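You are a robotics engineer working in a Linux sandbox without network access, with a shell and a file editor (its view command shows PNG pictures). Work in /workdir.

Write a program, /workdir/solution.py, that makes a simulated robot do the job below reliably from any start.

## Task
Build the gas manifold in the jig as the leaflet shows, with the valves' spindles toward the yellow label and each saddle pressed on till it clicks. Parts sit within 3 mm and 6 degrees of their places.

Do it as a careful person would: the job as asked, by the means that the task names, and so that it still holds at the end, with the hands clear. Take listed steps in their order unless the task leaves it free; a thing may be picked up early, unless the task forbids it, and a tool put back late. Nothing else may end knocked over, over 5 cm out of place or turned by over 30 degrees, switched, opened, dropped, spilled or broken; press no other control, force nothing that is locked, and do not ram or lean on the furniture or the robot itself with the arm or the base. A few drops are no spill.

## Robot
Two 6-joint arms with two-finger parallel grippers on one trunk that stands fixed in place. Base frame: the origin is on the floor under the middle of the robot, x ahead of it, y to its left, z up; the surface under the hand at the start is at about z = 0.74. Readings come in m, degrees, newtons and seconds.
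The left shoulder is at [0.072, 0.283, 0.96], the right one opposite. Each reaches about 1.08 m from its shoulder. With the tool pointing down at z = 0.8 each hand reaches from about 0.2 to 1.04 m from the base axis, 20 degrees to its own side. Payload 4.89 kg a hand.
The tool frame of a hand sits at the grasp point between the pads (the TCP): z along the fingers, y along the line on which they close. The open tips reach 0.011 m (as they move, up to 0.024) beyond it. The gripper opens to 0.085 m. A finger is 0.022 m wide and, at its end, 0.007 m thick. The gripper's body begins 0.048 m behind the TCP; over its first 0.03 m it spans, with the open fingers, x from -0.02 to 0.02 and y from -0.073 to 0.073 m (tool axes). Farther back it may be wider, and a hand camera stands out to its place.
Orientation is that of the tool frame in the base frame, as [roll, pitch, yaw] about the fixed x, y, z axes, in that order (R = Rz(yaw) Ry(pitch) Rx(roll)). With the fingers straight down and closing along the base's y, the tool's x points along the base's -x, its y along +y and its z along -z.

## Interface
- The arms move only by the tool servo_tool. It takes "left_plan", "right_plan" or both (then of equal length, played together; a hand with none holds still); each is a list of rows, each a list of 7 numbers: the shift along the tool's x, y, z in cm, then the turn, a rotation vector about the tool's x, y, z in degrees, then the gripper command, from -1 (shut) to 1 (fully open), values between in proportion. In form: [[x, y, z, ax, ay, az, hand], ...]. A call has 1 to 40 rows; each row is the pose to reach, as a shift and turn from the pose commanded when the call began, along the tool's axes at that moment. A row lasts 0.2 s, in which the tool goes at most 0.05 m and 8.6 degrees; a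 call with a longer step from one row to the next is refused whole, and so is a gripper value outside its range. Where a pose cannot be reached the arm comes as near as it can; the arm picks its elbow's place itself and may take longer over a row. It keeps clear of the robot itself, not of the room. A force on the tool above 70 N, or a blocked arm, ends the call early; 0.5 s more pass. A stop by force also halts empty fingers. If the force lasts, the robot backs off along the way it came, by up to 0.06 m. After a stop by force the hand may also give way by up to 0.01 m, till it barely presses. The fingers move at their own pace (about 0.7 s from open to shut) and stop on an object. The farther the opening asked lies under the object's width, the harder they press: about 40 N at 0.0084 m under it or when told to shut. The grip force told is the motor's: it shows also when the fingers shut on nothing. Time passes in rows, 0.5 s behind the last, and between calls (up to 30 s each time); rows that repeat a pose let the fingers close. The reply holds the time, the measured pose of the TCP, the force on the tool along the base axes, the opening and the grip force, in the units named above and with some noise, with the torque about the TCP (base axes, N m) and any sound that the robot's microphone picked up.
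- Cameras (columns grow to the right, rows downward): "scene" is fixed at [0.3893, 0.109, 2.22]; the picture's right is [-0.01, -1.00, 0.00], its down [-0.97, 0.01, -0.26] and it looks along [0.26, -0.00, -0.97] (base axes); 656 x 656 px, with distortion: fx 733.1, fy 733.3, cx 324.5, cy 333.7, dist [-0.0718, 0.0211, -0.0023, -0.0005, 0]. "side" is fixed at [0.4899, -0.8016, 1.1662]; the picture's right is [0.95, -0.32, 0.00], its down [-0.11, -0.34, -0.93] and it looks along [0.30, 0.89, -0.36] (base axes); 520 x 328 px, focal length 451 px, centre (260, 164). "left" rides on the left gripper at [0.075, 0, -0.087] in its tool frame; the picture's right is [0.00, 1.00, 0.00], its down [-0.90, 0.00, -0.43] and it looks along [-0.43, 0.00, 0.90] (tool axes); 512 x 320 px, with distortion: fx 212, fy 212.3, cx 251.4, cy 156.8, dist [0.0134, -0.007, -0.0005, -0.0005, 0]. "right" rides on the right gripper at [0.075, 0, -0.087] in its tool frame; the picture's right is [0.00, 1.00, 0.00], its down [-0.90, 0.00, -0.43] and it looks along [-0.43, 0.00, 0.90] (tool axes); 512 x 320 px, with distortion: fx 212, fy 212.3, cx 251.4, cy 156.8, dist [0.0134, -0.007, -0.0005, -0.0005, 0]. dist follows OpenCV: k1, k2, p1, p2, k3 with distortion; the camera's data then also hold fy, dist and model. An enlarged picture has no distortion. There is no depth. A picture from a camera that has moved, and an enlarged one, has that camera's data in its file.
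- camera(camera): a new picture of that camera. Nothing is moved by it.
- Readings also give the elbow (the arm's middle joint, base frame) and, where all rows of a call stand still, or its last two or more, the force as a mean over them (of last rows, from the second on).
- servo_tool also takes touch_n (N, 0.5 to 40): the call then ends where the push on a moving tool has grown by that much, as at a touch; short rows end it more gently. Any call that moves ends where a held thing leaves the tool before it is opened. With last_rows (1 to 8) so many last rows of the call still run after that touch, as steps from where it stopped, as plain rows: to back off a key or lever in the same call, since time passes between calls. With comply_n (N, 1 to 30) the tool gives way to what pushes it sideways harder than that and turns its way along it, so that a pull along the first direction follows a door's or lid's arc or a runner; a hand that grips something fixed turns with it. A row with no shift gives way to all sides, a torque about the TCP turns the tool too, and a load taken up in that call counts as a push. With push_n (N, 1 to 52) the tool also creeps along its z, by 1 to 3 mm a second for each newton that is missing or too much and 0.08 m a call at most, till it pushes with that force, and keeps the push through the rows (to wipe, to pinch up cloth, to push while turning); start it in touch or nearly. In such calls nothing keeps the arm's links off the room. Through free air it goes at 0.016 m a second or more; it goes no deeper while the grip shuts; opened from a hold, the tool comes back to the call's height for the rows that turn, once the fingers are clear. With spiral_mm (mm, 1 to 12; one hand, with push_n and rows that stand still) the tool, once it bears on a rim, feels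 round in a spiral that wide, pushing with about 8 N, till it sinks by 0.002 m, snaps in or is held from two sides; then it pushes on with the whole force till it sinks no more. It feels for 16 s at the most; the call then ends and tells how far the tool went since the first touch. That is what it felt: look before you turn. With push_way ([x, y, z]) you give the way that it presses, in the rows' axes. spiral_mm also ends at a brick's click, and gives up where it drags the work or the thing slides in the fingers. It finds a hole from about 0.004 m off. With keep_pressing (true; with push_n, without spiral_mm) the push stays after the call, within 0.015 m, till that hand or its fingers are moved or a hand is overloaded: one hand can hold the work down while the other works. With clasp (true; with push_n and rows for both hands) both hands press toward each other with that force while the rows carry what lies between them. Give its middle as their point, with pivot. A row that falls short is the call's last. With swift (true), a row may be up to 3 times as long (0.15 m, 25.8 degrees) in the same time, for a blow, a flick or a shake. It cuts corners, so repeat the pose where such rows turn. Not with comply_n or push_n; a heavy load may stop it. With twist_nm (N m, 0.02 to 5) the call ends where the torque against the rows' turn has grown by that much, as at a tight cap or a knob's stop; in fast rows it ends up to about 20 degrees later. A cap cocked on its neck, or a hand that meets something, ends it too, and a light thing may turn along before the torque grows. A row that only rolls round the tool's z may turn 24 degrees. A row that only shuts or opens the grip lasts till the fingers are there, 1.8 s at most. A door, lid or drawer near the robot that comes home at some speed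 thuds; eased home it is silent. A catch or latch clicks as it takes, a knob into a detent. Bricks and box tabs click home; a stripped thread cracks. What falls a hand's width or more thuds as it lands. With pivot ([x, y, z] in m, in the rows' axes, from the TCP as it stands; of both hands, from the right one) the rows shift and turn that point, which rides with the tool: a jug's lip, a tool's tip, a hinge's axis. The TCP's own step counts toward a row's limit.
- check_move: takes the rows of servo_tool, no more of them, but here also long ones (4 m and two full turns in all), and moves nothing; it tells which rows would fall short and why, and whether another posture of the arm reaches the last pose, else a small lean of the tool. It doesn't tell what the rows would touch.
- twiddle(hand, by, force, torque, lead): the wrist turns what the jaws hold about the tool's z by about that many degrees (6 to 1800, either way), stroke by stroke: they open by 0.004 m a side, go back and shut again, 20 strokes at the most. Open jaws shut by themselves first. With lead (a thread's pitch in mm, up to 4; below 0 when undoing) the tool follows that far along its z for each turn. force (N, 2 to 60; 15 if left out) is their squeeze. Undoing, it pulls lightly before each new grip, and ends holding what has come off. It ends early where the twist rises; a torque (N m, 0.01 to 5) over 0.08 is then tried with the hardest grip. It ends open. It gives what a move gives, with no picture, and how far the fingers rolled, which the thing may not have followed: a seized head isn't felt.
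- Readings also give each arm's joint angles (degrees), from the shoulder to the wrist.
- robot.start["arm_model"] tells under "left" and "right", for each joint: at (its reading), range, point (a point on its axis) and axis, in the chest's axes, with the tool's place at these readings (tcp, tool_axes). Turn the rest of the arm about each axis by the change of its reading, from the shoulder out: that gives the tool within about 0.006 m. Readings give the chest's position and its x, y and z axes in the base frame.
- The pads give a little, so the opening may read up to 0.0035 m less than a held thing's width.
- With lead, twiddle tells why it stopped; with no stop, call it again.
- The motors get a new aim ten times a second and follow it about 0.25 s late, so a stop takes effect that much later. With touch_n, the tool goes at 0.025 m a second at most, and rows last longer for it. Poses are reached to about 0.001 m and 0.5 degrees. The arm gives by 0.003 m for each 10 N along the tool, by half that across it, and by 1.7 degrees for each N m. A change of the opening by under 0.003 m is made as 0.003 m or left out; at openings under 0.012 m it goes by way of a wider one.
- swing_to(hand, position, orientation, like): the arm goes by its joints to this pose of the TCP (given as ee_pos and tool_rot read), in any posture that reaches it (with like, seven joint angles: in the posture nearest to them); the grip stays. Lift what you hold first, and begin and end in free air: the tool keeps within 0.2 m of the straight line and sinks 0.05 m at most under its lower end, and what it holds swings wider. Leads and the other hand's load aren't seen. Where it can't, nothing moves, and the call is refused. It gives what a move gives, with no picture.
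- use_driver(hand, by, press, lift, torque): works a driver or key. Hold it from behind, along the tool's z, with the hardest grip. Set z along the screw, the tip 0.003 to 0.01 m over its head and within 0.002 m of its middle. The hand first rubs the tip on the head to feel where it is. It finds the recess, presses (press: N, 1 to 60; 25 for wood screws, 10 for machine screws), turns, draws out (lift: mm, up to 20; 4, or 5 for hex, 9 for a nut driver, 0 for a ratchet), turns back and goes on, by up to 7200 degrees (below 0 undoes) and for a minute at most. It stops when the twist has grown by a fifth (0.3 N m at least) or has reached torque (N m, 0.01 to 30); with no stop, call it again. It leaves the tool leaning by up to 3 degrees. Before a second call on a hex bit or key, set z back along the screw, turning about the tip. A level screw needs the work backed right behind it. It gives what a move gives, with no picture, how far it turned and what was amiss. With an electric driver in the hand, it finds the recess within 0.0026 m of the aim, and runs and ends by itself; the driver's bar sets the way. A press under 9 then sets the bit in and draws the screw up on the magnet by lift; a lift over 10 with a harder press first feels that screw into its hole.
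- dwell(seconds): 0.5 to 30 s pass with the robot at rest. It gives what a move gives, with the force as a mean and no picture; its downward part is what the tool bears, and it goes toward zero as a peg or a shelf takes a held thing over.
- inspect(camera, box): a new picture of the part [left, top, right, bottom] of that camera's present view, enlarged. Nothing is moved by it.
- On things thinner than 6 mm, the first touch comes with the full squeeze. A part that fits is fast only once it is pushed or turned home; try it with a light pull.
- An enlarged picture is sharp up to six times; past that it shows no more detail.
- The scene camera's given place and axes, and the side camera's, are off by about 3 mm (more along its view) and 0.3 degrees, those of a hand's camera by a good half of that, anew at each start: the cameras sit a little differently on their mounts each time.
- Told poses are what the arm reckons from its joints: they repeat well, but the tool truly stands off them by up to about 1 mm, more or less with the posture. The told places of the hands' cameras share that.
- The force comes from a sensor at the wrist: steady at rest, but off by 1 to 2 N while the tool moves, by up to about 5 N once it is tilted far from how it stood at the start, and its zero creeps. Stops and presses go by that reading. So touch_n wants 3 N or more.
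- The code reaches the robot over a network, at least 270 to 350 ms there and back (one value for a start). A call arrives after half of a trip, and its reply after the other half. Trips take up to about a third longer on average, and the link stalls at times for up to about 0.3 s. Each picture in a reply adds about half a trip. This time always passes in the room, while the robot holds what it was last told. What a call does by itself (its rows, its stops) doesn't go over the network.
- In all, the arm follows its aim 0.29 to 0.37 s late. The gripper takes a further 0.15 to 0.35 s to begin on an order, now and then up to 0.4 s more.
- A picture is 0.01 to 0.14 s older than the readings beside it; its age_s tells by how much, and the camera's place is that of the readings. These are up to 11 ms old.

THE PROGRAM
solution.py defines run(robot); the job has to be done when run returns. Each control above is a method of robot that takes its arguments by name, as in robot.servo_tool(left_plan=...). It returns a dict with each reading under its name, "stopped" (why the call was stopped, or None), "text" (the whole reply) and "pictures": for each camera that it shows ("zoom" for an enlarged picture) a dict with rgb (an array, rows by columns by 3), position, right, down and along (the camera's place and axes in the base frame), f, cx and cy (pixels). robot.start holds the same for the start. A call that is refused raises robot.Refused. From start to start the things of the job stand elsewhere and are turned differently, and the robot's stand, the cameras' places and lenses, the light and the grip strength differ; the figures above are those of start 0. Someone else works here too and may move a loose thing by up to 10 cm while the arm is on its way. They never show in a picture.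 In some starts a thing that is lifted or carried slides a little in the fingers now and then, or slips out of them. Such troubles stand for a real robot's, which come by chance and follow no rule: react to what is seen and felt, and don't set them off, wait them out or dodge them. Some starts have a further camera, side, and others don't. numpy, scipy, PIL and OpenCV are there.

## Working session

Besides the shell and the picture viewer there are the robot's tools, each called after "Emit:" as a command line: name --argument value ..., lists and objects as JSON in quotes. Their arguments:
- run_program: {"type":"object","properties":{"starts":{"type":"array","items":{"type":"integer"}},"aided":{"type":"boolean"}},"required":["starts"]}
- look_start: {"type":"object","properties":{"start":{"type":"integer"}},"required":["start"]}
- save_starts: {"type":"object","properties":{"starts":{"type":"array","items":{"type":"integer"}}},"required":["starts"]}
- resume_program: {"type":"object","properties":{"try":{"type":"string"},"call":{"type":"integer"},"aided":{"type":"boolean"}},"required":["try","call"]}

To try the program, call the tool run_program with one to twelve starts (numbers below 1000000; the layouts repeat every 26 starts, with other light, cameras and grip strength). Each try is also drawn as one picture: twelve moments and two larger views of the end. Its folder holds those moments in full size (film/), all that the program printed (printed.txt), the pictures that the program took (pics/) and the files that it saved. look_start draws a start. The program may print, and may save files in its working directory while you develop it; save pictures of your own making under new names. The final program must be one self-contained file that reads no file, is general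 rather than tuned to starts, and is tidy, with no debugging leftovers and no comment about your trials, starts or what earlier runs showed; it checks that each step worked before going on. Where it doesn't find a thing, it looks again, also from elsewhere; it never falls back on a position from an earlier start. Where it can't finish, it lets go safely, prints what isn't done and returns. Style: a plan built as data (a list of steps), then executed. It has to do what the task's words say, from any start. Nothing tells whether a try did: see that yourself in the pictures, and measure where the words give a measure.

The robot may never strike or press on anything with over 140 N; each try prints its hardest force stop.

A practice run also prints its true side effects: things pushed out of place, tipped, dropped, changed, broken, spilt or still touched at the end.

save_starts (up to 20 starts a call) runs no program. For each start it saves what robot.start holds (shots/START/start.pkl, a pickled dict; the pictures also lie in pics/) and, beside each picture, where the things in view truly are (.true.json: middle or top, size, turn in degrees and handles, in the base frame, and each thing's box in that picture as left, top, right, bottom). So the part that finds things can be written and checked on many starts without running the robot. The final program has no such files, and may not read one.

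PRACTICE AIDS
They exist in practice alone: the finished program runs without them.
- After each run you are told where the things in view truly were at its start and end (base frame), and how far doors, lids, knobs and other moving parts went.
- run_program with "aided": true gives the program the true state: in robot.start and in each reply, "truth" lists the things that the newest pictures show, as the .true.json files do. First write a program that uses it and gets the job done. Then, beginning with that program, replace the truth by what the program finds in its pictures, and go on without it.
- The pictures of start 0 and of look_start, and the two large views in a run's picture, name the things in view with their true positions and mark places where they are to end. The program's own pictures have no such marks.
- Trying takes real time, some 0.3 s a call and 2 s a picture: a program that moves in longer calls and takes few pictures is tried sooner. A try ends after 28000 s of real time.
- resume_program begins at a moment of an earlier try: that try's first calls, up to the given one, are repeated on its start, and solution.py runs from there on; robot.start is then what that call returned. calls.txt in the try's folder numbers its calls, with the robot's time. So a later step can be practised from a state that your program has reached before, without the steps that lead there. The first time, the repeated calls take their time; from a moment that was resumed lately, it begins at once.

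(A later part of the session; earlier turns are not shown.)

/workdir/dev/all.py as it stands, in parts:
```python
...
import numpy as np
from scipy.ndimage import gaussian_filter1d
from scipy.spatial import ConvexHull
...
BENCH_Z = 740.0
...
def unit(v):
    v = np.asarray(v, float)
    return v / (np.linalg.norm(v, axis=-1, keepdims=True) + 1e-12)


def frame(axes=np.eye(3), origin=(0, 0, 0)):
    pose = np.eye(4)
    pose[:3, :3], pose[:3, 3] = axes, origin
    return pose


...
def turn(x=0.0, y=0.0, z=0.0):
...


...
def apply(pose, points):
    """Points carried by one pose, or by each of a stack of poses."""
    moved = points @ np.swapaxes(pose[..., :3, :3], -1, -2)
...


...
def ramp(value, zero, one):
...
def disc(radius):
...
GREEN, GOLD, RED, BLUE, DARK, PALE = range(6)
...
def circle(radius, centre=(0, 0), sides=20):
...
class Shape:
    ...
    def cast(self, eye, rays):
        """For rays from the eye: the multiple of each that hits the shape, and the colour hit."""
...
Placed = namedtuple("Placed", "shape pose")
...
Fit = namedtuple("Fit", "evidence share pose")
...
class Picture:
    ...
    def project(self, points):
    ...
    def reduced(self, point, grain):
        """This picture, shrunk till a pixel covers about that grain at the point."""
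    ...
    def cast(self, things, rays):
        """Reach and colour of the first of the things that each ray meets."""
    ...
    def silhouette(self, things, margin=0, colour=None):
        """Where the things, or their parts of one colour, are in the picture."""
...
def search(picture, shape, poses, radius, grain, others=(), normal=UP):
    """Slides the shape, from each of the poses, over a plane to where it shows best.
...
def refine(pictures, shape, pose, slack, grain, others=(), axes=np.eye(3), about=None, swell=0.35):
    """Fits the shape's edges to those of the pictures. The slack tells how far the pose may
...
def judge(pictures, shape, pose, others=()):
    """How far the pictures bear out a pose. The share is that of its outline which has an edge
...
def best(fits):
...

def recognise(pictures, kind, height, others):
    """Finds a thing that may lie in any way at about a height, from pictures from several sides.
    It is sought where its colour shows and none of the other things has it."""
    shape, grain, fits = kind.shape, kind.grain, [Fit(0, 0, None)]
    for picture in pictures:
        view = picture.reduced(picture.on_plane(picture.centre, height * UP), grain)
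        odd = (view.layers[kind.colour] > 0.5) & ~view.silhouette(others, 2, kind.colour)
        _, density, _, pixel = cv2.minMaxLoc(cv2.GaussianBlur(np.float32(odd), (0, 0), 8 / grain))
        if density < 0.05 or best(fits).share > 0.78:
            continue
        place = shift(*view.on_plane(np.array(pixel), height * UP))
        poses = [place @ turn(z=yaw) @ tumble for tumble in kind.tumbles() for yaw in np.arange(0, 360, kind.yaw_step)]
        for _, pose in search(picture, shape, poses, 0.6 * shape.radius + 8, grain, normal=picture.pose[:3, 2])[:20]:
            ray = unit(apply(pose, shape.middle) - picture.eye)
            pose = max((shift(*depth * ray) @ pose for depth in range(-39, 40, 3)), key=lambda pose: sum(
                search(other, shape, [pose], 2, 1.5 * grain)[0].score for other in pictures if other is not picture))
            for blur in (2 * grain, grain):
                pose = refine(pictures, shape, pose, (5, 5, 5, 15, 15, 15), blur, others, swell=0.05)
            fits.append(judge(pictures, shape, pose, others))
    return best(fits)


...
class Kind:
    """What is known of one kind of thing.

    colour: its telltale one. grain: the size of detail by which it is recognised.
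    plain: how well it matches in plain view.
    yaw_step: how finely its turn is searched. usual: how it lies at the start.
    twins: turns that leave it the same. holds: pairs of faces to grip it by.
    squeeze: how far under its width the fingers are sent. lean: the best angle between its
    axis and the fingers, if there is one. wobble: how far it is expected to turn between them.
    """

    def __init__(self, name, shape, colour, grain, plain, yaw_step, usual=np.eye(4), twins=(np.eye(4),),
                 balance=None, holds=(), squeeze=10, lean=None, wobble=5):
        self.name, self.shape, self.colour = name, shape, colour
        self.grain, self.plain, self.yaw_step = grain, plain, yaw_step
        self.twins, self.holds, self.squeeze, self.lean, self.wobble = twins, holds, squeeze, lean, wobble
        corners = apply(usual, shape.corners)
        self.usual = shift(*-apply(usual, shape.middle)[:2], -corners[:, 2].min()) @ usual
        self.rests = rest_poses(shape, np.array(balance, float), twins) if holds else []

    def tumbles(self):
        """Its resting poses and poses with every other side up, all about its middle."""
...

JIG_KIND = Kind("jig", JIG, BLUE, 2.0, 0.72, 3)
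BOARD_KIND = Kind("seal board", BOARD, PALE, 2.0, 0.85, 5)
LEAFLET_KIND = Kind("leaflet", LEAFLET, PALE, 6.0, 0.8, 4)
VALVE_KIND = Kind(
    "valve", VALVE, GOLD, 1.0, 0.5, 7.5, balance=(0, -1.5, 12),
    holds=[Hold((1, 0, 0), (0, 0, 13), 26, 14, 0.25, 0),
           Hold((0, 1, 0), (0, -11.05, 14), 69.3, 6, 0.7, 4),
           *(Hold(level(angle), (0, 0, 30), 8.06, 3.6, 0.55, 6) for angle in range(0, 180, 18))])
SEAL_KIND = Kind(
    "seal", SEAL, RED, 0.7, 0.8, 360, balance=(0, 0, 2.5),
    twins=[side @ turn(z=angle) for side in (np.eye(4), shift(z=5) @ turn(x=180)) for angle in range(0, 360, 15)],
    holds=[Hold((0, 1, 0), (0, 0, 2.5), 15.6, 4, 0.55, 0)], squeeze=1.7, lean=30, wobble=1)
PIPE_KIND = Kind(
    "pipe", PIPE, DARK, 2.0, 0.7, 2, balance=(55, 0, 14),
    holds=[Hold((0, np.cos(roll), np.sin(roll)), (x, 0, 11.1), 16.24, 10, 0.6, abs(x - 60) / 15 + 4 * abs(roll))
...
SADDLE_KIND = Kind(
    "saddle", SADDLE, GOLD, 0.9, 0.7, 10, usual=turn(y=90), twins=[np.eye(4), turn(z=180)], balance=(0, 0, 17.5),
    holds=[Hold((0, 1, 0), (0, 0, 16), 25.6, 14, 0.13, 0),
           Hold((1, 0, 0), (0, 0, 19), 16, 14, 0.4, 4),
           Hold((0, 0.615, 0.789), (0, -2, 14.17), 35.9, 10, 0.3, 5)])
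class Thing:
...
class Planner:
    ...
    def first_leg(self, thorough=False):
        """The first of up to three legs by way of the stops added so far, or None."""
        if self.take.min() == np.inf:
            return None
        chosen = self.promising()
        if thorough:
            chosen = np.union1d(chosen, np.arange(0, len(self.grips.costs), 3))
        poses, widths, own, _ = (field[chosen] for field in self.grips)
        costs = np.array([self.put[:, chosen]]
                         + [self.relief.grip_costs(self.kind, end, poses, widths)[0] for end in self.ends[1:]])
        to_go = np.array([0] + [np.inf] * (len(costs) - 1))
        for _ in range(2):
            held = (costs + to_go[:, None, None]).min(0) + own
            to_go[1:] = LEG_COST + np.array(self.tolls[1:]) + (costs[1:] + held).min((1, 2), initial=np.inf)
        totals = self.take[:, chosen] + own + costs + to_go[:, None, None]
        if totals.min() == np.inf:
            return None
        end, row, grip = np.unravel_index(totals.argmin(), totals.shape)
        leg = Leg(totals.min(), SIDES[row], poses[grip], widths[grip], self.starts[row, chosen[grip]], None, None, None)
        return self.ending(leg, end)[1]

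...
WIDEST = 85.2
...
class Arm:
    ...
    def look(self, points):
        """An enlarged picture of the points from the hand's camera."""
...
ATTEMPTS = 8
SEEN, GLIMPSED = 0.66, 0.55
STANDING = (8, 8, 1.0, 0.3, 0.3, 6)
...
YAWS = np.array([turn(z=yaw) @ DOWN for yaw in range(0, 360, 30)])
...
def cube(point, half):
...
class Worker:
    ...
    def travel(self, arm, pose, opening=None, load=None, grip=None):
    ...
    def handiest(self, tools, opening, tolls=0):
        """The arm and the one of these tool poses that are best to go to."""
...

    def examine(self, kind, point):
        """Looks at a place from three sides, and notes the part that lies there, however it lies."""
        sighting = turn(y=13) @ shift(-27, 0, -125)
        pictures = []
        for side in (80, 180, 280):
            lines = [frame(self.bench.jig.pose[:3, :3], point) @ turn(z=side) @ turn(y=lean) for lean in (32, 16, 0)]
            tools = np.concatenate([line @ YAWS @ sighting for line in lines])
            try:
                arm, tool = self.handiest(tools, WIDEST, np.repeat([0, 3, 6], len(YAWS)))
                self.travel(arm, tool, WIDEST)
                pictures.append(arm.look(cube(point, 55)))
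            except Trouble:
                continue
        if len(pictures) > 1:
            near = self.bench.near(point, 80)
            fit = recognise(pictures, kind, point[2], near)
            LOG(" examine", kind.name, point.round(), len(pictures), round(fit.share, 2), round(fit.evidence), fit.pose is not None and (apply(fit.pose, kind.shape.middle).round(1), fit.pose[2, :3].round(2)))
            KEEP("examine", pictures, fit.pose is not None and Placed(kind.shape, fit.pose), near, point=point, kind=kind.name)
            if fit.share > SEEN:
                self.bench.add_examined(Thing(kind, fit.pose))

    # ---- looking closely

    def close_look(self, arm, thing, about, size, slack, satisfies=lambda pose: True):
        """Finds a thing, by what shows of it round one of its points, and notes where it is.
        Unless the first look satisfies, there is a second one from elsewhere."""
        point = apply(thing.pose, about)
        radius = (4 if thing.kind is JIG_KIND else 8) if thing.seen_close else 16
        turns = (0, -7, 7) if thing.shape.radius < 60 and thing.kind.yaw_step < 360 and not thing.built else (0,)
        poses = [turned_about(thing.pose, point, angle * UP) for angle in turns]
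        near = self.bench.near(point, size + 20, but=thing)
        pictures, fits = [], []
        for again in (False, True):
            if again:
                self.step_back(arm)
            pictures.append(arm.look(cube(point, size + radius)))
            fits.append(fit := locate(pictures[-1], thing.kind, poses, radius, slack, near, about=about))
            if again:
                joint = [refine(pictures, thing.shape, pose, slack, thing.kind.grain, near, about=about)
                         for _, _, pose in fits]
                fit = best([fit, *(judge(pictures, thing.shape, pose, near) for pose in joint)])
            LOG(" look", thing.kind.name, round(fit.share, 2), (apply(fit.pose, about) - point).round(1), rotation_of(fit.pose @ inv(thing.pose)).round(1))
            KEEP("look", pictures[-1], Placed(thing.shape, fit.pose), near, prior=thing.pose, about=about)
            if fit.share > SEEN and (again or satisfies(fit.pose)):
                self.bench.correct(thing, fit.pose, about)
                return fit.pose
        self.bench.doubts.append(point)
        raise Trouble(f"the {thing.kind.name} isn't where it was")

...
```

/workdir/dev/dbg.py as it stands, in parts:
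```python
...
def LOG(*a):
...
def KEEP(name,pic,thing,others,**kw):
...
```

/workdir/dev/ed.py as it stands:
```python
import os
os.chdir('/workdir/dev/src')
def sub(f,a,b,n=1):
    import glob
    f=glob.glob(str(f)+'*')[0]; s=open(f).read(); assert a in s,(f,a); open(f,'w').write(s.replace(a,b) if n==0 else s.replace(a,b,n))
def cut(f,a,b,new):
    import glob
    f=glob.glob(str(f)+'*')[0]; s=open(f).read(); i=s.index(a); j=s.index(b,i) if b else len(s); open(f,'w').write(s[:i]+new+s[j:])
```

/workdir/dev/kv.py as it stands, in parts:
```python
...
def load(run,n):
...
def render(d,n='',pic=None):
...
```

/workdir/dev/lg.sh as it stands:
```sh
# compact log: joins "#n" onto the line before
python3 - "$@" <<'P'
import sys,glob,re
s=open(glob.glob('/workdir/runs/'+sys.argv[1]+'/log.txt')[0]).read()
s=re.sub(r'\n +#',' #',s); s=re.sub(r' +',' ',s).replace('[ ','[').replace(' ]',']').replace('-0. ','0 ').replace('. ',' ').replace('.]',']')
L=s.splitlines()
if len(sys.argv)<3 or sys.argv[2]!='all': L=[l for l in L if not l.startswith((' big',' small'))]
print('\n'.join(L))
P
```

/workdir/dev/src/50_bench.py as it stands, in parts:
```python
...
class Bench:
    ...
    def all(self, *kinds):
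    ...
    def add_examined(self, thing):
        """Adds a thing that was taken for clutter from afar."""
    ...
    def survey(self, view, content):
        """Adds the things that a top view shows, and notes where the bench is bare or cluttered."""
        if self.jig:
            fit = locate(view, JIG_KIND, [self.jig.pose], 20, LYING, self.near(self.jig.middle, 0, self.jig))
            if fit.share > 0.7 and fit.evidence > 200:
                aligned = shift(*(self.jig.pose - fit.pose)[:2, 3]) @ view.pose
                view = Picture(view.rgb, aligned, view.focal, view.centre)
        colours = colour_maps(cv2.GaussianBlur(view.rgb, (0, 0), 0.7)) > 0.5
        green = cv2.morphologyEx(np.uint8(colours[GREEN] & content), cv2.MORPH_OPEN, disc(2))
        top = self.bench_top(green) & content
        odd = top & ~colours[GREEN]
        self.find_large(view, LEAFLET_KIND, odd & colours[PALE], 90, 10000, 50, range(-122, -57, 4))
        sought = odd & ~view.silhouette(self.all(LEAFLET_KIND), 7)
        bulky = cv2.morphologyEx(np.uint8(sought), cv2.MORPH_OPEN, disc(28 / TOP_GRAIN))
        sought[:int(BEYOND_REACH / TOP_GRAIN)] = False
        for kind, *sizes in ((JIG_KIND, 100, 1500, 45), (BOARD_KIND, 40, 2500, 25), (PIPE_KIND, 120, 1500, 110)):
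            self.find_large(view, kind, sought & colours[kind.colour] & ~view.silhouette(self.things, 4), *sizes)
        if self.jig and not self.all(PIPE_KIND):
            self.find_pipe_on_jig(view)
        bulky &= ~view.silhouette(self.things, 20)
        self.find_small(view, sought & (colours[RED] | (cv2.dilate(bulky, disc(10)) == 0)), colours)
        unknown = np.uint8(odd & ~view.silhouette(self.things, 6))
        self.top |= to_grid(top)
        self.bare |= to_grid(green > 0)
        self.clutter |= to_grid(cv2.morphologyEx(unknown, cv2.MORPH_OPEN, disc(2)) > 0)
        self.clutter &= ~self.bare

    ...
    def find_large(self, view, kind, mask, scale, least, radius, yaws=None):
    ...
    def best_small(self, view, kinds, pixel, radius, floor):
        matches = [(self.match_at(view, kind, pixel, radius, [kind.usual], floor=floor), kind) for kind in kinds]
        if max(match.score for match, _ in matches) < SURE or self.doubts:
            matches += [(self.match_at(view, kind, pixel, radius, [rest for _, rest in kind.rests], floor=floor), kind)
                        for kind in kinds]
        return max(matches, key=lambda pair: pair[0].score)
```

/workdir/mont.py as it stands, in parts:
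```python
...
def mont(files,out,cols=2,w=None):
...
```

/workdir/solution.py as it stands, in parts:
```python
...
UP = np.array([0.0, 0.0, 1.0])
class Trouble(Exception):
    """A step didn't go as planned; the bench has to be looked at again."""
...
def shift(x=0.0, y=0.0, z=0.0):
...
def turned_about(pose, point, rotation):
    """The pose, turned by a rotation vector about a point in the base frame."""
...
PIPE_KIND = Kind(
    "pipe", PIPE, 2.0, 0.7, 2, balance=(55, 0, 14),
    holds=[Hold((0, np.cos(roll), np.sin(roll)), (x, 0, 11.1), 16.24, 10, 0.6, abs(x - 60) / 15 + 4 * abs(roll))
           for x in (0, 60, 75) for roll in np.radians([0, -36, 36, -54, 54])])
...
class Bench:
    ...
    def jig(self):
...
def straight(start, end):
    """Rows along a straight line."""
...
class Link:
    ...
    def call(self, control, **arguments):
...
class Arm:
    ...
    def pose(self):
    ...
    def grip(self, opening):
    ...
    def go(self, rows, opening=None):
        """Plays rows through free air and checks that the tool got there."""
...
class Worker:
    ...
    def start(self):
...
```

View /workdir/v/a.png

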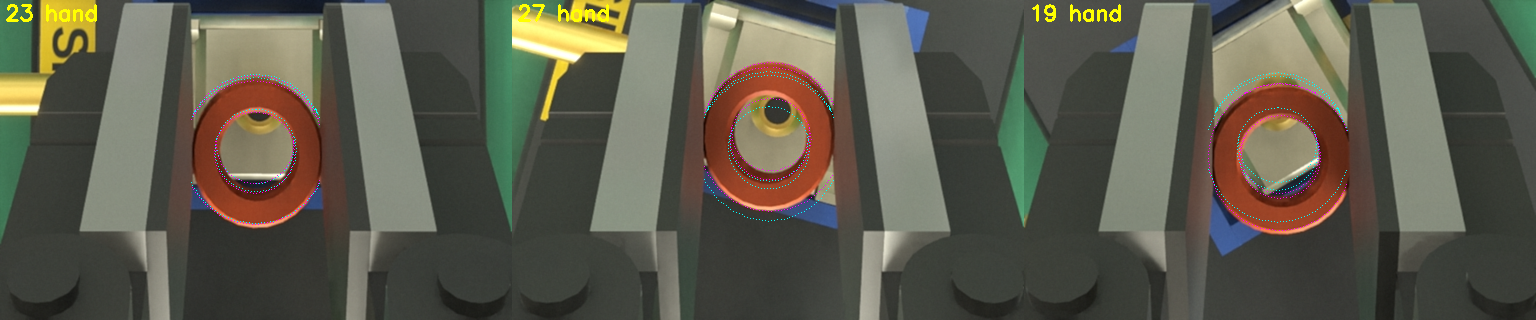

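```bash
cd /workdir && python3 - <<'E'
exec(open('/workdir/dev/ed.py').read())
sub(50,' or self.doubts:',':')
sub(90,'0.66, 0.55','0.66, 0.5')
E
cat > dev/inject.py <<'E'
# dev only: drops parts over the jig on purpose
_DROP=dict(valve=0.45,seal=0.45,pipe=0.0,saddle=0.45)
_fit=Worker.fit; _rng=[None]; _dropped=set()
def _fit2(self,arm,thing,leg,step):
    if _rng[0] is None: _rng[0]=np.random.default_rng(int(self.link.robot.start['pictures']['scene']['rgb'].sum()))
    r=_rng[0]
    if step.name not in _dropped and r.random()<_DROP[thing.kind.name]:
        _dropped.add(step.name)
        k=0.5 if thing.kind is PIPE_KIND else 1
        off=self.bench.jig.pose[:3,:3]@np.array([r.uniform(-40,40),r.uniform(-25,25),r.uniform(5,25)])
        arm.go(straight(arm.pose,shift(*off)@turned_about(arm.pose,arm.pose[:3,3],r.uniform(-25,25)*k*k*UP)))
        w=arm.opening; arm.grip(arm.width+8); arm.grip(w)
        raise Trouble('INJECTED drop')
    return _fit(self,arm,thing,leg,step)
Worker.fit=_fit2
_ex=Worker.examine
def _ex2(self,kind,point):
    _ex(self,kind,point)
    T=self.link.call('camera',camera=self.busy.name).get('truth') or []
    for t in T:
        c=np.array(t.get('centre',[0,0,0]))*1000
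        if kind.name==t['name'].split()[-1] and np.linalg.norm(c-point)<55: LOG('   truth',c,t.get('yaw'),t.get('tilt'))
Worker.examine=_ex2
E
cat > dev/mk.sh <<'E'
cd /workdir; cat dev/src/*.py dev/dbg.py $1 > solution.py; python3 -m py_compile solution.py
E
sh dev/mk.sh dev/inject.py
cat dev/s1.py | head -30
```

```text
exec(open('/workdir/dev/lib.py').read())
def LOG(n,s,T): print(n[:3],'%.2f'%s,T[:2,3].round(),end='; ')
for k in (VALVE_KIND,SEAL_KIND,PIPE_KIND,SADDLE_KIND): print(k.name,[(round(a),r[2,:3].round(1).tolist()) for a,r in k.rests])
ims=[]
for s in map(int,sys.argv[1:]):
    S=pickle.load(open(f'runs/007_start{s}/shots.pkl','rb')); t=time.time()
    view,content=top_view([Picture.from_reply(p) for p in S if p['name'].startswith('tile')])
    b=Bench(); b.survey(view,content); print('\n',s,round(time.time()-t,1),'s')
    im=draw(view,b.things); im[cv2.resize(np.uint8(b.clutter[::-1,::-1]),im.shape[1::-1])>0]//=np.array([1,3,3],np.uint8); ims.append(im)
mont(ims,'v/a.png',1 if len(ims)<3 else 2,1750 if len(ims)<3 else 1000)
```

Emit:
run_program --starts '[0,1]' --aided true

```text
start 0: the program ran to its end; ended at 706 s after 194 calls; force stops 0; side effects: none; picture: runs/016_start0/film.png
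truly, at the start (base frame, m): short manifold pipe middle [0.698, 0.062, 0.769], turned 78.0 degrees; clip-on valve middle [1.06, 0.408, 0.758], turned -36.0 degrees; valve seal middle [0.943, -0.229, 0.762], turned -100.0 degrees; clip-on valve middle [0.727, 0.382, 0.758], turned 63.0 degrees; valve seal middle [0.936, -0.271, 0.762], turned -100.0 degrees; clip-on valve middle [0.891, 0.565, 0.758], turned -138.0 degrees; valve seal middle [0.928, -0.312, 0.762], turned -100.0 degrees; clip-on valve middle [0.897, 0.378, 0.758], turned 7.0 degrees; valve seal middle [0.921, -0.353, 0.762], turned -100.0 degrees; spring saddle middle [0.682, -0.208, 0.748], turned 107.0 degrees; spring saddle middle [0.951, 0.029, 0.748], turned 62.0 degrees; spring saddle middle [0.92, -0.029, 0.748], turned 4.0 degrees; spring saddle middle [0.935, -0.126, 0.748], turned 115.0 degrees; seal board middle [0.932, -0.291, 0.751], turned -100.0 degrees
truly, at the end (base frame, m): short manifold pipe middle [0.698, 0.062, 0.769], turned 78.0 degrees; clip-on valve middle [0.804, 0.055, 0.782], turned -115.0 degrees; valve seal middle [0.943, -0.229, 0.762], turned -100.0 degrees; clip-on valve middle [0.89, 0.199, 0.753], turned 112.0 degrees; valve seal middle [0.936, -0.271, 0.762], turned -100.0 degrees; clip-on valve middle [0.819, 0.137, 0.774], turned -90.0 degrees; valve seal middle [0.928, -0.312, 0.762], turned -100.0 degrees; clip-on valve middle [0.819, 0.212, 0.774], turned -89.0 degrees; valve seal middle [0.921, -0.353, 0.762], turned -100.0 degrees; spring saddle middle [0.682, -0.208, 0.748], turned 107.0 degrees; spring saddle middle [0.951, 0.029, 0.748], turned 62.0 degrees; spring saddle middle [0.92, -0.029, 0.748], turned 4.0 degrees; spring saddle middle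 [0.935, -0.126, 0.748], turned 115.0 degrees
valve 2 in its nest: INJECTED drop
valve 3 in its nest: stopped in row 6 (left hand): the held 
valve 3 in its nest: the valve isn't where it was
valve 3 in its nest: INJECTED drop
valve 3 in its nest: no grip can take the part there
valve 3 in its nest: no grip can take the part there
valve 3 in its nest: no grip can take the part there
valve 3 in its nest: no grip can take the part there
valve 3 in its nest: no grip can take the part there
Stopped: no grip can take the part there. Not done: valve 3 in its nest, valve 4 in its nest, seal 1 on its spigot, seal 2 on its spigot, seal 3 on its spigot, seal 4 on its spigot, pipe on the valves, saddle 1 over its valve, saddle 1 pressed till it clicks, saddle 2 over its valve, saddle 2 pressed till it clicks, saddle 3 over its valve, saddle 3 pressed till it clicks, saddle 4 over its valve, saddle 4 pressed till it clicks.

start 1: the program ran to its end; ended at 760 s after 218 calls; force stops 0; side effects: none; picture: runs/016_start1/film.png
truly, at the start (base frame, m): short manifold pipe middle [0.722, -0.045, 0.769], turned -90.0 degrees; clip-on valve middle [1.039, 0.305, 0.758], turned 139.0 degrees; valve seal middle [0.922, -0.248, 0.762], turned -84.0 degrees; clip-on valve middle [0.943, 0.233, 0.758], turned -178.0 degrees; valve seal middle [0.927, -0.29, 0.762], turned -84.0 degrees; clip-on valve middle [0.757, 0.41, 0.758], turned -48.0 degrees; valve seal middle [0.931, -0.332, 0.762], turned -84.0 degrees; clip-on valve middle [0.922, 0.099, 0.758], turned -24.0 degrees; valve seal middle [0.935, -0.374, 0.762], turned -84.0 degrees; spring saddle middle [0.806, -0.309, 0.748], turned -170.0 degrees; spring saddle middle [1.029, -0.294, 0.748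], turned -91.0 degrees; spring saddle middle [0.745, -0.445, 0.748], turned 80.0 degrees; spring saddle middle [0.776, -0.372, 0.748], turned -138.0 degrees
truly, at the end (base frame, m): short manifold pipe middle [0.722, -0.045, 0.769], turned -90.0 degrees; clip-on valve middle [0.819, -0.078, 0.763], turned 90.0 degrees; valve seal middle [0.922, -0.248, 0.762], turned -84.0 degrees; clip-on valve middle [0.819, 0.038, 0.774], turned -90.0 degrees; valve seal middle [0.927, -0.29, 0.762], turned -84.0 degrees; clip-on valve middle [0.819, 0.112, 0.774], turned -90.0 degrees; valve seal middle [0.931, -0.332, 0.762], turned -84.0 degrees; clip-on valve middle [0.819, -0.038, 0.774], turned -90.0 degrees; valve seal middle [0.935, -0.374, 0.762], turned -84.0 degrees; spring saddle middle [0.806, -0.309, 0.748], turned -170.0 degrees; spring saddle middle [1.029, -0.294, 0.748], turned -91.0 degrees; spring saddle middle [0.745, -0.445, 0.748], turned 80.0 degrees; spring saddle middle [0.776, -0.372, 0.748], turned -138.0 degrees
valve 2 in its nest: INJECTED drop
valve 4 in its nest: INJECTED drop
valve 4 in its nest: no grip can take the part there
valve 4 in its nest: no grip can take the part there
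valve 4 in its nest: no grip can take the part there
valve 4 in its nest: no grip can take the part there
valve 4 in its nest: no grip can take the part there
valve 4 in its nest: no grip can take the part there
Stopped: no grip can take the part there. Not done: valve 4 in its nest, seal 1 on its spigot, seal 2 on its spigot, seal 3 on its spigot, seal 4 on its spigot, pipe on the valves, saddle 1 over its valve, saddle 1 pressed till it clicks, saddle 2 over its valve, saddle 2 pressed till it clicks, saddle 3 over its valve, saddle 3 pressed till it clicks, saddle 4 over its valve, saddle 4 pressed till it clicks.
```

```bash
cd /workdir && for r in 016_start0 016_start1; do sh dev/lg.sh $r | grep -A1 "examine" | grep -v "^--\|LEG\|TROUBLE" | cut -c1-150 | head -14; done
```

```text
 examine valve [810 32 756] 3 0.6 431 (array([824.3, 44.9, 766.2]), array([0.01, 0.01, -1])) #19
 truth [804 55 782] -115.0 0
 examine valve [819 135 789] 3 0.9 2379 (array([819 , 136.6, 774.6]), array([0., 0., 1])) #20
 truth [819 137 774] -90.0 0
 examine valve [819 209 789] 3 0.86 1763 (array([818.7, 211.4, 774.2]), array([-0., -0., 1])) #22
 truth [819 212 774] -89.0 0
 examine valve [819 209 789] 3 0.85 780 (array([818.6, 136.2, 774.7]), array([-0., 0., 1])) #24
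 truth [819 212 774] -89.0 0
 examine valve [819 209 789] 3 0.81 1943 (array([818.6, 211.3, 774.9]), array([-0., 0., 1])) #26
 truth [819 212 774] -89.0 0
 examine valve [819 209 789] 3 0.84 1828 (array([818.5, 211.5, 774.3]), array([-0.01, -0.01, 1])) #28
 truth [819 212 774] -89.0 0
 examine valve [826 -72 756] 3 0.81 1994 (array([818.5, -75.9, 765.1]), array([-0.01, 0 , 1])) #8
 truth [820 -76 766] -79.0 0
 examine valve [808 -58 772] 3 0.85 2063 (array([817.9, -37.7, 773.7]), array([0 , -0.01, 1])) #21
 truth [819 -78 763] 90.0 133
 examine valve [808 -58 772] 3 0.86 2273 (array([817.9, -37.5, 774]), array([-0., -0., 1])) #23
 truth [819 -78 763] 90.0 133
 examine valve [808 -58 772] 3 0.87 2339 (array([817.7, -37.6, 773.9]), array([0 , -0.01, 1])) #25
 truth [819 -78 763] 90.0 133
 examine valve [808 -58 772] 3 0.86 2162 (array([817.8, -37.6, 773.7]), array([0 , -0.01, 1])) #27
 truth [819 -78 763] 90.0 133
 examine valve [808 -58 772] 3 0.82 1823 (array([817.8, -37.8, 773.9]), array([0 , -0.01, 1])) #29
 truth [819 -78 763] 90.0 133
 examine valve [808 -58 772] 3 0.88 2255 (array([817.8, -37.4, 774]), array([-0., -0., 1])) #31
 truth [819 -78 763] 90.0 133
```

```bash
cd /workdir && python3 dev/kv.py 016_start0 a 3 512 19 24; python3 dev/kv.py 016_start1 b 3 512 8 21; python3 -c "
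import cv2,numpy as np
cv2.imwrite('v/a.png',np.vstack([cv2.imread('v/a.png'),cv2.imread('v/b.png')]))"
```

```text
(no output)
```

View /workdir/v/a.png

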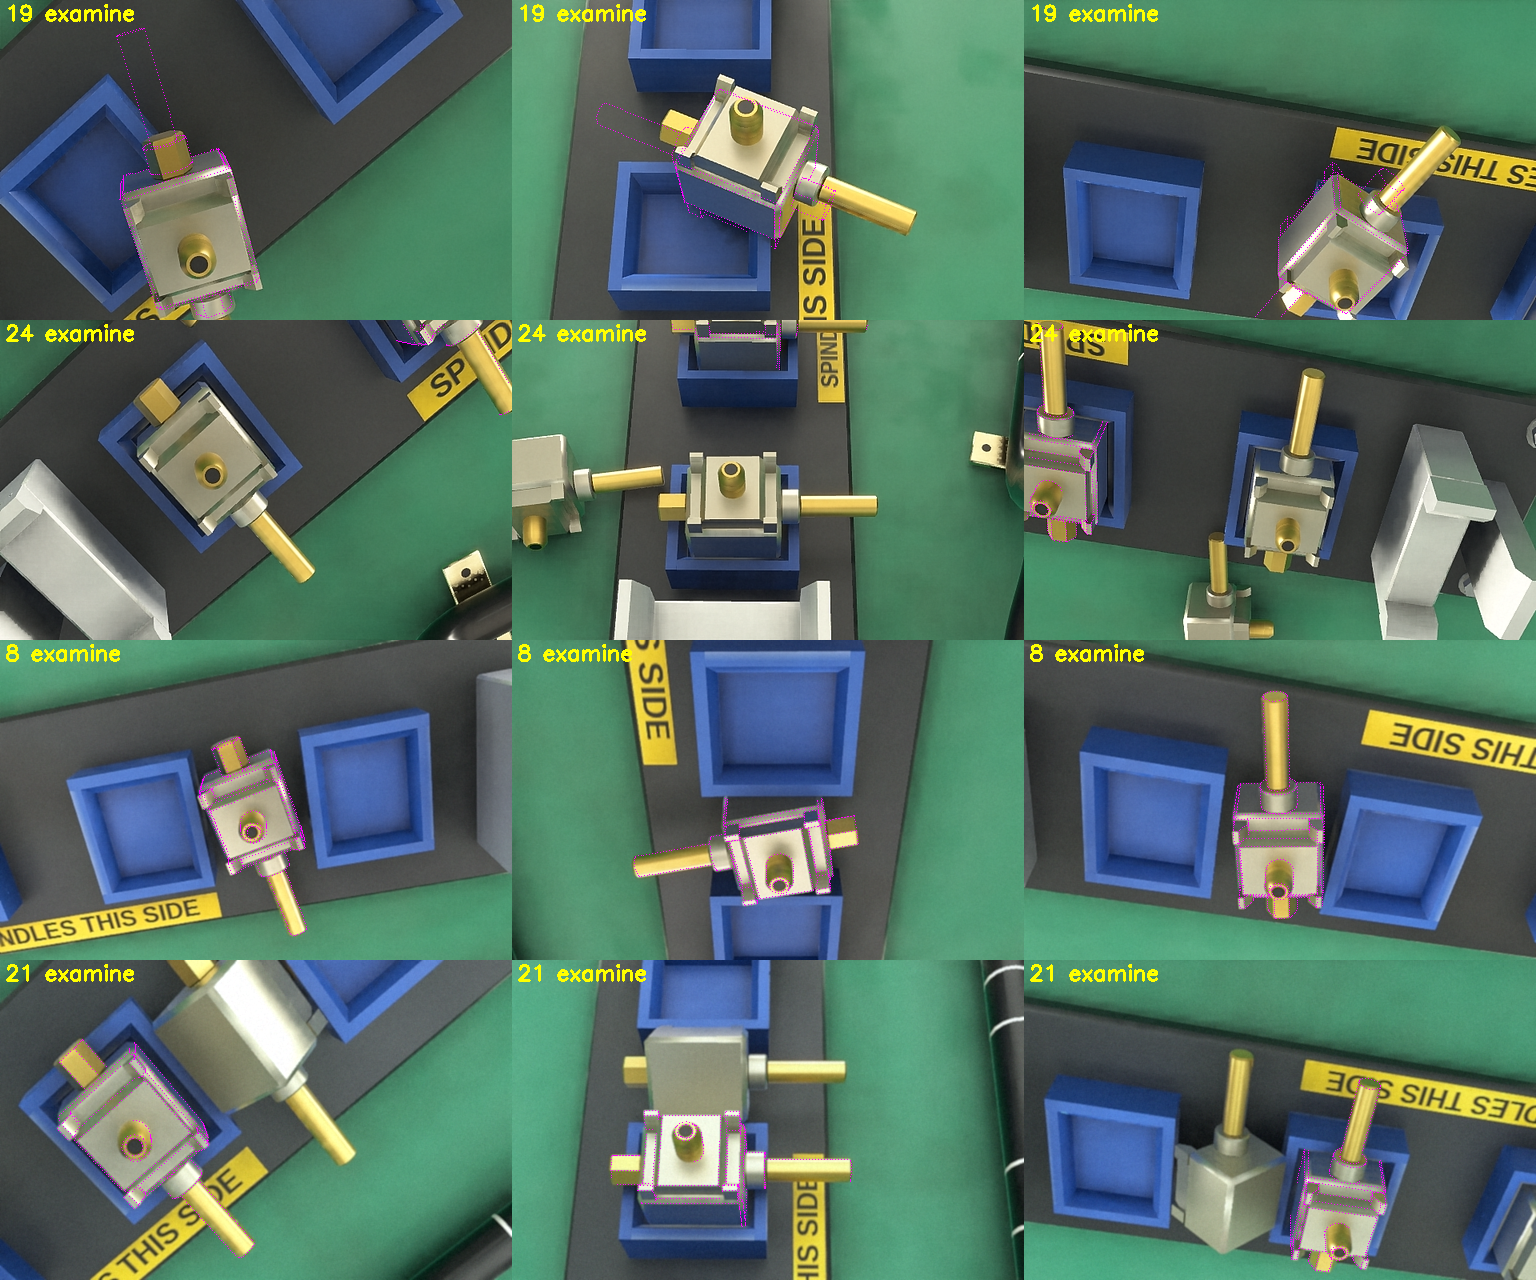

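```bash
cd /workdir && python3 - <<'E'
exec(open('/workdir/dev/ed.py').read())
cut(30,'def recognise(',None,'''def stray_point(pictures, kind, point, others):
    """The place near a point where pictures from several sides show a kind's colours,
    though the known things don't have them there; None if there is none."""
    grid = point + np.stack(np.meshgrid(*[np.arange(-60, 61, 4)] * 2, np.arange(-40, 50, 4)), -1).reshape(-1, 3)
    grid = grid[grid[:, 2] > BENCH_Z]
    alike = [RED] if RED in kind.colours else [GOLD, PALE]
    densities = []
    for picture in pictures:
        view = picture.reduced(point, 1.2)
        rays = view.rays(np.indices(view.size).reshape(2, -1).T)
        known = np.isin(view.cast([*others, *picture.hand], rays)[1], alike).reshape(view.size).T
        odd = view.layers[list(kind.colours)].max(0) * (cv2.dilate(np.uint8(known), disc(1)) == 0)
        density = cv2.GaussianBlur(odd, (0, 0), 5 / view.grain(point), borderType=cv2.BORDER_CONSTANT)
        densities.append(map_coordinates(density, view.project(grid).T[::-1], order=1))
    agreed = np.sum(densities, 0) - np.max(densities, 0)
    LOG(" stray", agreed.max().round(2), grid[agreed.argmax()].round())
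    return np.average(grid, 0, ramp(agreed / agreed.max(), 0.8, 1) * (
        np.linalg.norm(grid - grid[agreed.argmax()], axis=1) < 20)) if agreed.max() > 0.15 else None


def recognise(pictures, kind, point, others):
    """Finds a thing that may lie in any way at a point, from pictures from several sides."""
    shape, grain, fits = kind.shape, kind.grain, [Fit(0, 0, None)]
    poses = [shift(*point) @ turn(z=yaw) @ tumble
             for tumble in kind.tumbles() for yaw in np.arange(0, 360, kind.yaw_step)]
    taken = [apply(other.pose, shape.middle) for other in others if other.shape is shape]
    for picture in pictures:
        if best(fits).share > 0.75:
            break
        for _, pose in search(picture, shape, poses, 0.4 * shape.radius + 6, grain, normal=picture.pose[:3, 2])[:20]:
            ray = unit(apply(pose, shape.middle) - picture.eye)
            pose = max((shift(*depth * ray) @ pose for depth in range(-24, 25, 3)), key=lambda pose: sum(
                search(other, shape, [pose], 2, 1.5 * grain)[0].score for other in pictures if other is not picture))
            for blur in (2 * grain, grain):
                pose = refine(pictures, shape, pose, (5, 5, 5, 15, 15, 15), blur, others, swell=0.05)
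            if all(np.linalg.norm(apply(pose, shape.middle) - middle) > 4 for middle in taken):
                fits.append(judge(pictures, shape, pose, others))
    return best(fits)


''')
sub(10,'import gaussian_filter1d','import gaussian_filter1d, map_coordinates')
sub(40,'colour: its telltale one.','colours: its telltale ones.')
sub(40,'shape, colour, grain','shape, colours, grain'); sub(40,'self.colour = name, shape, colour','self.colours = name, shape, colours')
for a,b in (('JIG, BLUE','JIG, [BLUE]'),('BOARD, PALE','BOARD, [PALE]'),('LEAFLET, PALE','LEAFLET, [PALE]'),('VALVE, GOLD','VALVE, [GOLD, PALE]'),('SEAL, RED','SEAL, [RED]'),('PIPE, DARK','PIPE, [DARK]'),('SADDLE, GOLD','SADDLE, [GOLD]')): sub(40,a,b)
sub(30,'view.layers[list(kind.colours)]','view.layers[kind.colours]')
sub(50,'''            self.find_large(view, kind, sought & colours[kind.colour] & ~view.silhouette(self.things, 4), *sizes)''','''            mask = sought & colours[kind.colours].any(0) & ~view.silhouette(self.things, 4)
            self.find_large(view, kind, mask, *sizes)''')
cut(90,'    def examine(','    # ---- looking closely','''    def look_around(self, point):
        """Pictures of a place from three sides, or from those that a hand can get to."""
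        sighting = turn(y=13) @ shift(-27, 0, -125)
        pictures = []
        for side in (80, 180, 280):
            lines = [frame(self.bench.jig.pose[:3, :3], point) @ turn(z=side) @ turn(y=lean) for lean in (32, 16, 0)]
            tools = np.concatenate([line @ YAWS @ sighting for line in lines])
            try:
                arm, tool = self.handiest(tools, WIDEST, np.repeat([0, 3, 6], len(YAWS)))
                self.travel(arm, tool, WIDEST)
                pictures.append(arm.look(cube(point, 62)))
            except Trouble:
                continue
        return pictures

    def examine(self, kind, point):
        """Notes the part of this kind that lies at or near a point, however it lies."""
        for again in (False, True):
            pictures, near = self.look_around(point), self.bench.near(point, 100)
            stray = stray_point(pictures, kind, point, near) if len(pictures) > 1 else None
            if stray is None:
                KEEP("examine", pictures, None, near, point=point, kind=kind.name)
                return
            if np.linalg.norm(stray - point) < 25:
                break
            point = stray
        fit = recognise(pictures, kind, stray, near)
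        LOG(" examine", kind.name, stray.round(), len(pictures), round(fit.share, 2), round(fit.evidence), fit.pose is not None and (apply(fit.pose, kind.shape.middle).round(1).tolist(), fit.pose[2, :3].round(2).tolist()))
        KEEP("examine", pictures, fit.pose is not None and Placed(kind.shape, fit.pose), near, point=point, kind=kind.name)
        if fit.share > SEEN:
            self.bench.add_examined(Thing(kind, fit.pose))

''')
sub(90,'for again in (False, True):\n            pictures, near','for _ in range(2):\n            pictures, near')
E
cat > dev/z7.py <<'E'
import sys
a=sys.argv[1:]; sys.argv=['x']; __name__='z'
exec(open('/workdir/dev/kv.py').read())
def LOG(*a): print(*a,end=' ')
KS={K.name:K for K in (VALVE_KIND,SADDLE_KIND,SEAL_KIND)}; ims=[]
for s in a:
    r,n=s.split(':'); d=load(glob.glob('/workdir/runs/'+r[:3]+'_start'+r[3:])[0],n); K=KS[d['kind']]; t=time.time(); print(s,K.name,end='')
    p=stray_point(d['P'],K,d['point'],d['O']); t1=time.time()-t
    if p is None: print(); continue
    f=recognise(d['P'],K,p,d['O'])
    print(p.round(),'%.2f %.0f'%(f.share,f.evidence),f.pose is not None and (apply(f.pose,K.shape.middle).round(1).tolist(),f.pose[2,:3].round(2).tolist()),'%.0f %.0fs'%(t1,time.time()-t))
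    d['thing']=f.pose is not None; d['T']=Placed(K.shape,f.pose)
    for pic in d['P']:
        im=render(d,s,pic); cv2.circle(im,tuple(pic.project(p).astype(int).tolist()),4,(255,0,0),-1); ims.append(im)
mont(ims,'/workdir/v/a.png',3,None)
E
python3 dev/z7.py 0160:19 0160:24 0161:8 0161:21
```

```text
0160:19 valve stray 1.9 [822.  44. 780.] [820.  45. 777.] 0.85 2421 ([804.3, 54.2, 782.3], [0.0, 0.0, 1.0]) 0 21s
0160:24 valve stray 0.23 [791. 149. 749.] [790. 150. 752.] 0.80 260 ([802.7, 129.1, 717.4], [-0.25, 0.96, -0.13]) 0 17s
0161:8 valve stray 1.94 [830. -76. 768.] [829. -75. 766.] 0.81 1993 ([818.5, -75.9, 765.1], [-0.01, 0.0, 1.0]) 0 19s
0161:21 valve stray 1.98 [832. -74. 768.] [829. -74. 767.] 0.84 1080 ([817.9, -77.9, 762.2], [-0.74, -0.01, -0.67]) 0 18s
```

```bash
cd /workdir; ls; ls dev dev/src; wc -l dev/src/*; cat dev/mk.sh dev/lg.sh dev/ed.py dev/inject.py dev/dbg.py
```

```text
__pycache__
dev
mont.py
pics
runs
shots
solution.py
start0
v
dev:
P1.json
P2.json
P3.json
all.py
base0.py
c1.py
c2.py
c3.py
c4.py
c5.py
dbg.py
e1.py
e2.py
e3.py
e4.py
e5.py
ed.py
fit0.py
good014.py
inject.py
kv.py
lg.sh
lib.py
m1.py
m2.py
m3.py
m4.py
mk.sh
s1.py
s2.py
s3.py
show.py
src
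src_015
t1.py
t2.py
t3.py
t4.py
t5.py
z1.py
z2.py
z3.py
z4.py
z5.py
z6.py
z7.py

dev/src:
10_geometry.py
20_shapes.py
30_vision.py
40_kinds.py
50_bench.py
60_reach.py
70_planner.py
80_arm.py
90_work.py
   78 dev/src/10_geometry.py
  208 dev/src/20_shapes.py
  275 dev/src/30_vision.py
  134 dev/src/40_kinds.py
  211 dev/src/50_bench.py
   87 dev/src/60_reach.py
  213 dev/src/70_planner.py
  133 dev/src/80_arm.py
  404 dev/src/90_work.py
 1743 total
cd /workdir; cat dev/src/*.py dev/dbg.py $1 > solution.py; python3 -m py_compile solution.py
# compact log: joins "#n" onto the line before
python3 - "$@" <<'P'
import sys,glob,re
s=open(glob.glob('/workdir/runs/'+sys.argv[1]+'/log.txt')[0]).read()
s=re.sub(r'\n +#',' #',s); s=re.sub(r' +',' ',s).replace('[ ','[').replace(' ]',']').replace('-0. ','0 ').replace('. ',' ').replace('.]',']')
L=s.splitlines()
if len(sys.argv)<3 or sys.argv[2]!='all': L=[l for l in L if not l.startswith((' big',' small'))]
print('\n'.join(L))
P
import os
os.chdir('/workdir/dev/src')
def sub(f,a,b,n=1):
    import glob
    f=glob.glob(str(f)+'*')[0]; s=open(f).read(); assert a in s,(f,a); open(f,'w').write(s.replace(a,b) if n==0 else s.replace(a,b,n))
def cut(f,a,b,new):
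    import glob
    f=glob.glob(str(f)+'*')[0]; s=open(f).read(); i=s.index(a); j=s.index(b,i) if b else len(s); open(f,'w').write(s[:i]+new+s[j:])
# dev only: drops parts over the jig on purpose
_DROP=dict(valve=0.45,seal=0.45,pipe=0.0,saddle=0.45)
_fit=Worker.fit; _rng=[None]; _dropped=set()
def _fit2(self,arm,thing,leg,step):
    if _rng[0] is None: _rng[0]=np.random.default_rng(int(self.link.robot.start['pictures']['scene']['rgb'].sum()))
    r=_rng[0]
    if step.name not in _dropped and r.random()<_DROP[thing.kind.name]:
        _dropped.add(step.name)
        k=0.5 if thing.kind is PIPE_KIND else 1
        off=self.bench.jig.pose[:3,:3]@np.array([r.uniform(-40,40),r.uniform(-25,25),r.uniform(5,25)])
        arm.go(straight(arm.pose,shift(*off)@turned_about(arm.pose,arm.pose[:3,3],r.uniform(-25,25)*k*k*UP)))
        w=arm.opening; arm.grip(arm.width+8); arm.grip(w)
        raise Trouble('INJECTED drop')
    return _fit(self,arm,thing,leg,step)
Worker.fit=_fit2
_ex=Worker.examine
def _ex2(self,kind,point):
    _ex(self,kind,point)
    T=self.link.call('camera',camera=self.busy.name).get('truth') or []
    for t in T:
        c=np.array(t.get('centre',[0,0,0]))*1000
        if kind.name==t['name'].split()[-1] and np.linalg.norm(c-point)<55: LOG('   truth',c,t.get('yaw'),t.get('tilt'))
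Worker.examine=_ex2
import pickle as _pk
_log=open('log.txt','w'); _n=[0]
def LOG(*a):
    print(*a,file=_log,flush=True)
    if str(a[0]).startswith(('TROUBLE',)): print(str(a[1])[:60])
def _nm(s):
    return next((k for k,v in globals().items() if v is s),None)
def _pic(pic):
    w=round(2*abs(pic.hand[0].shape.corners[:,1]).min()) if pic.hand else 0
    w=next((x for x in [w,w-2,*range(87)] if pic.hand and pic.hand[0].shape is fingers(x)),0)
    return dict(jpg=cv2.imencode('.png',np.clip(pic.rgb,0,255).astype(np.uint8))[1],pose=pic.pose,focal=pic.focal,centre=pic.centre,hand=pic.hand and (w,pic.hand[0].pose))
def KEEP(name,pic,thing,others,**kw):
    _n[0]+=1
    pics=[_pic(p) for p in (pic if isinstance(pic,list) else [pic])]
    _pk.dump(dict(name=name,pics=pics,thing=thing and (_nm(thing.shape),thing.pose),others=[(_nm(t.shape),t.pose) for t in others],**kw),open('k%03d.pkl'%_n[0],'wb'))
    print('   #%d'%_n[0],file=_log,flush=True)
```

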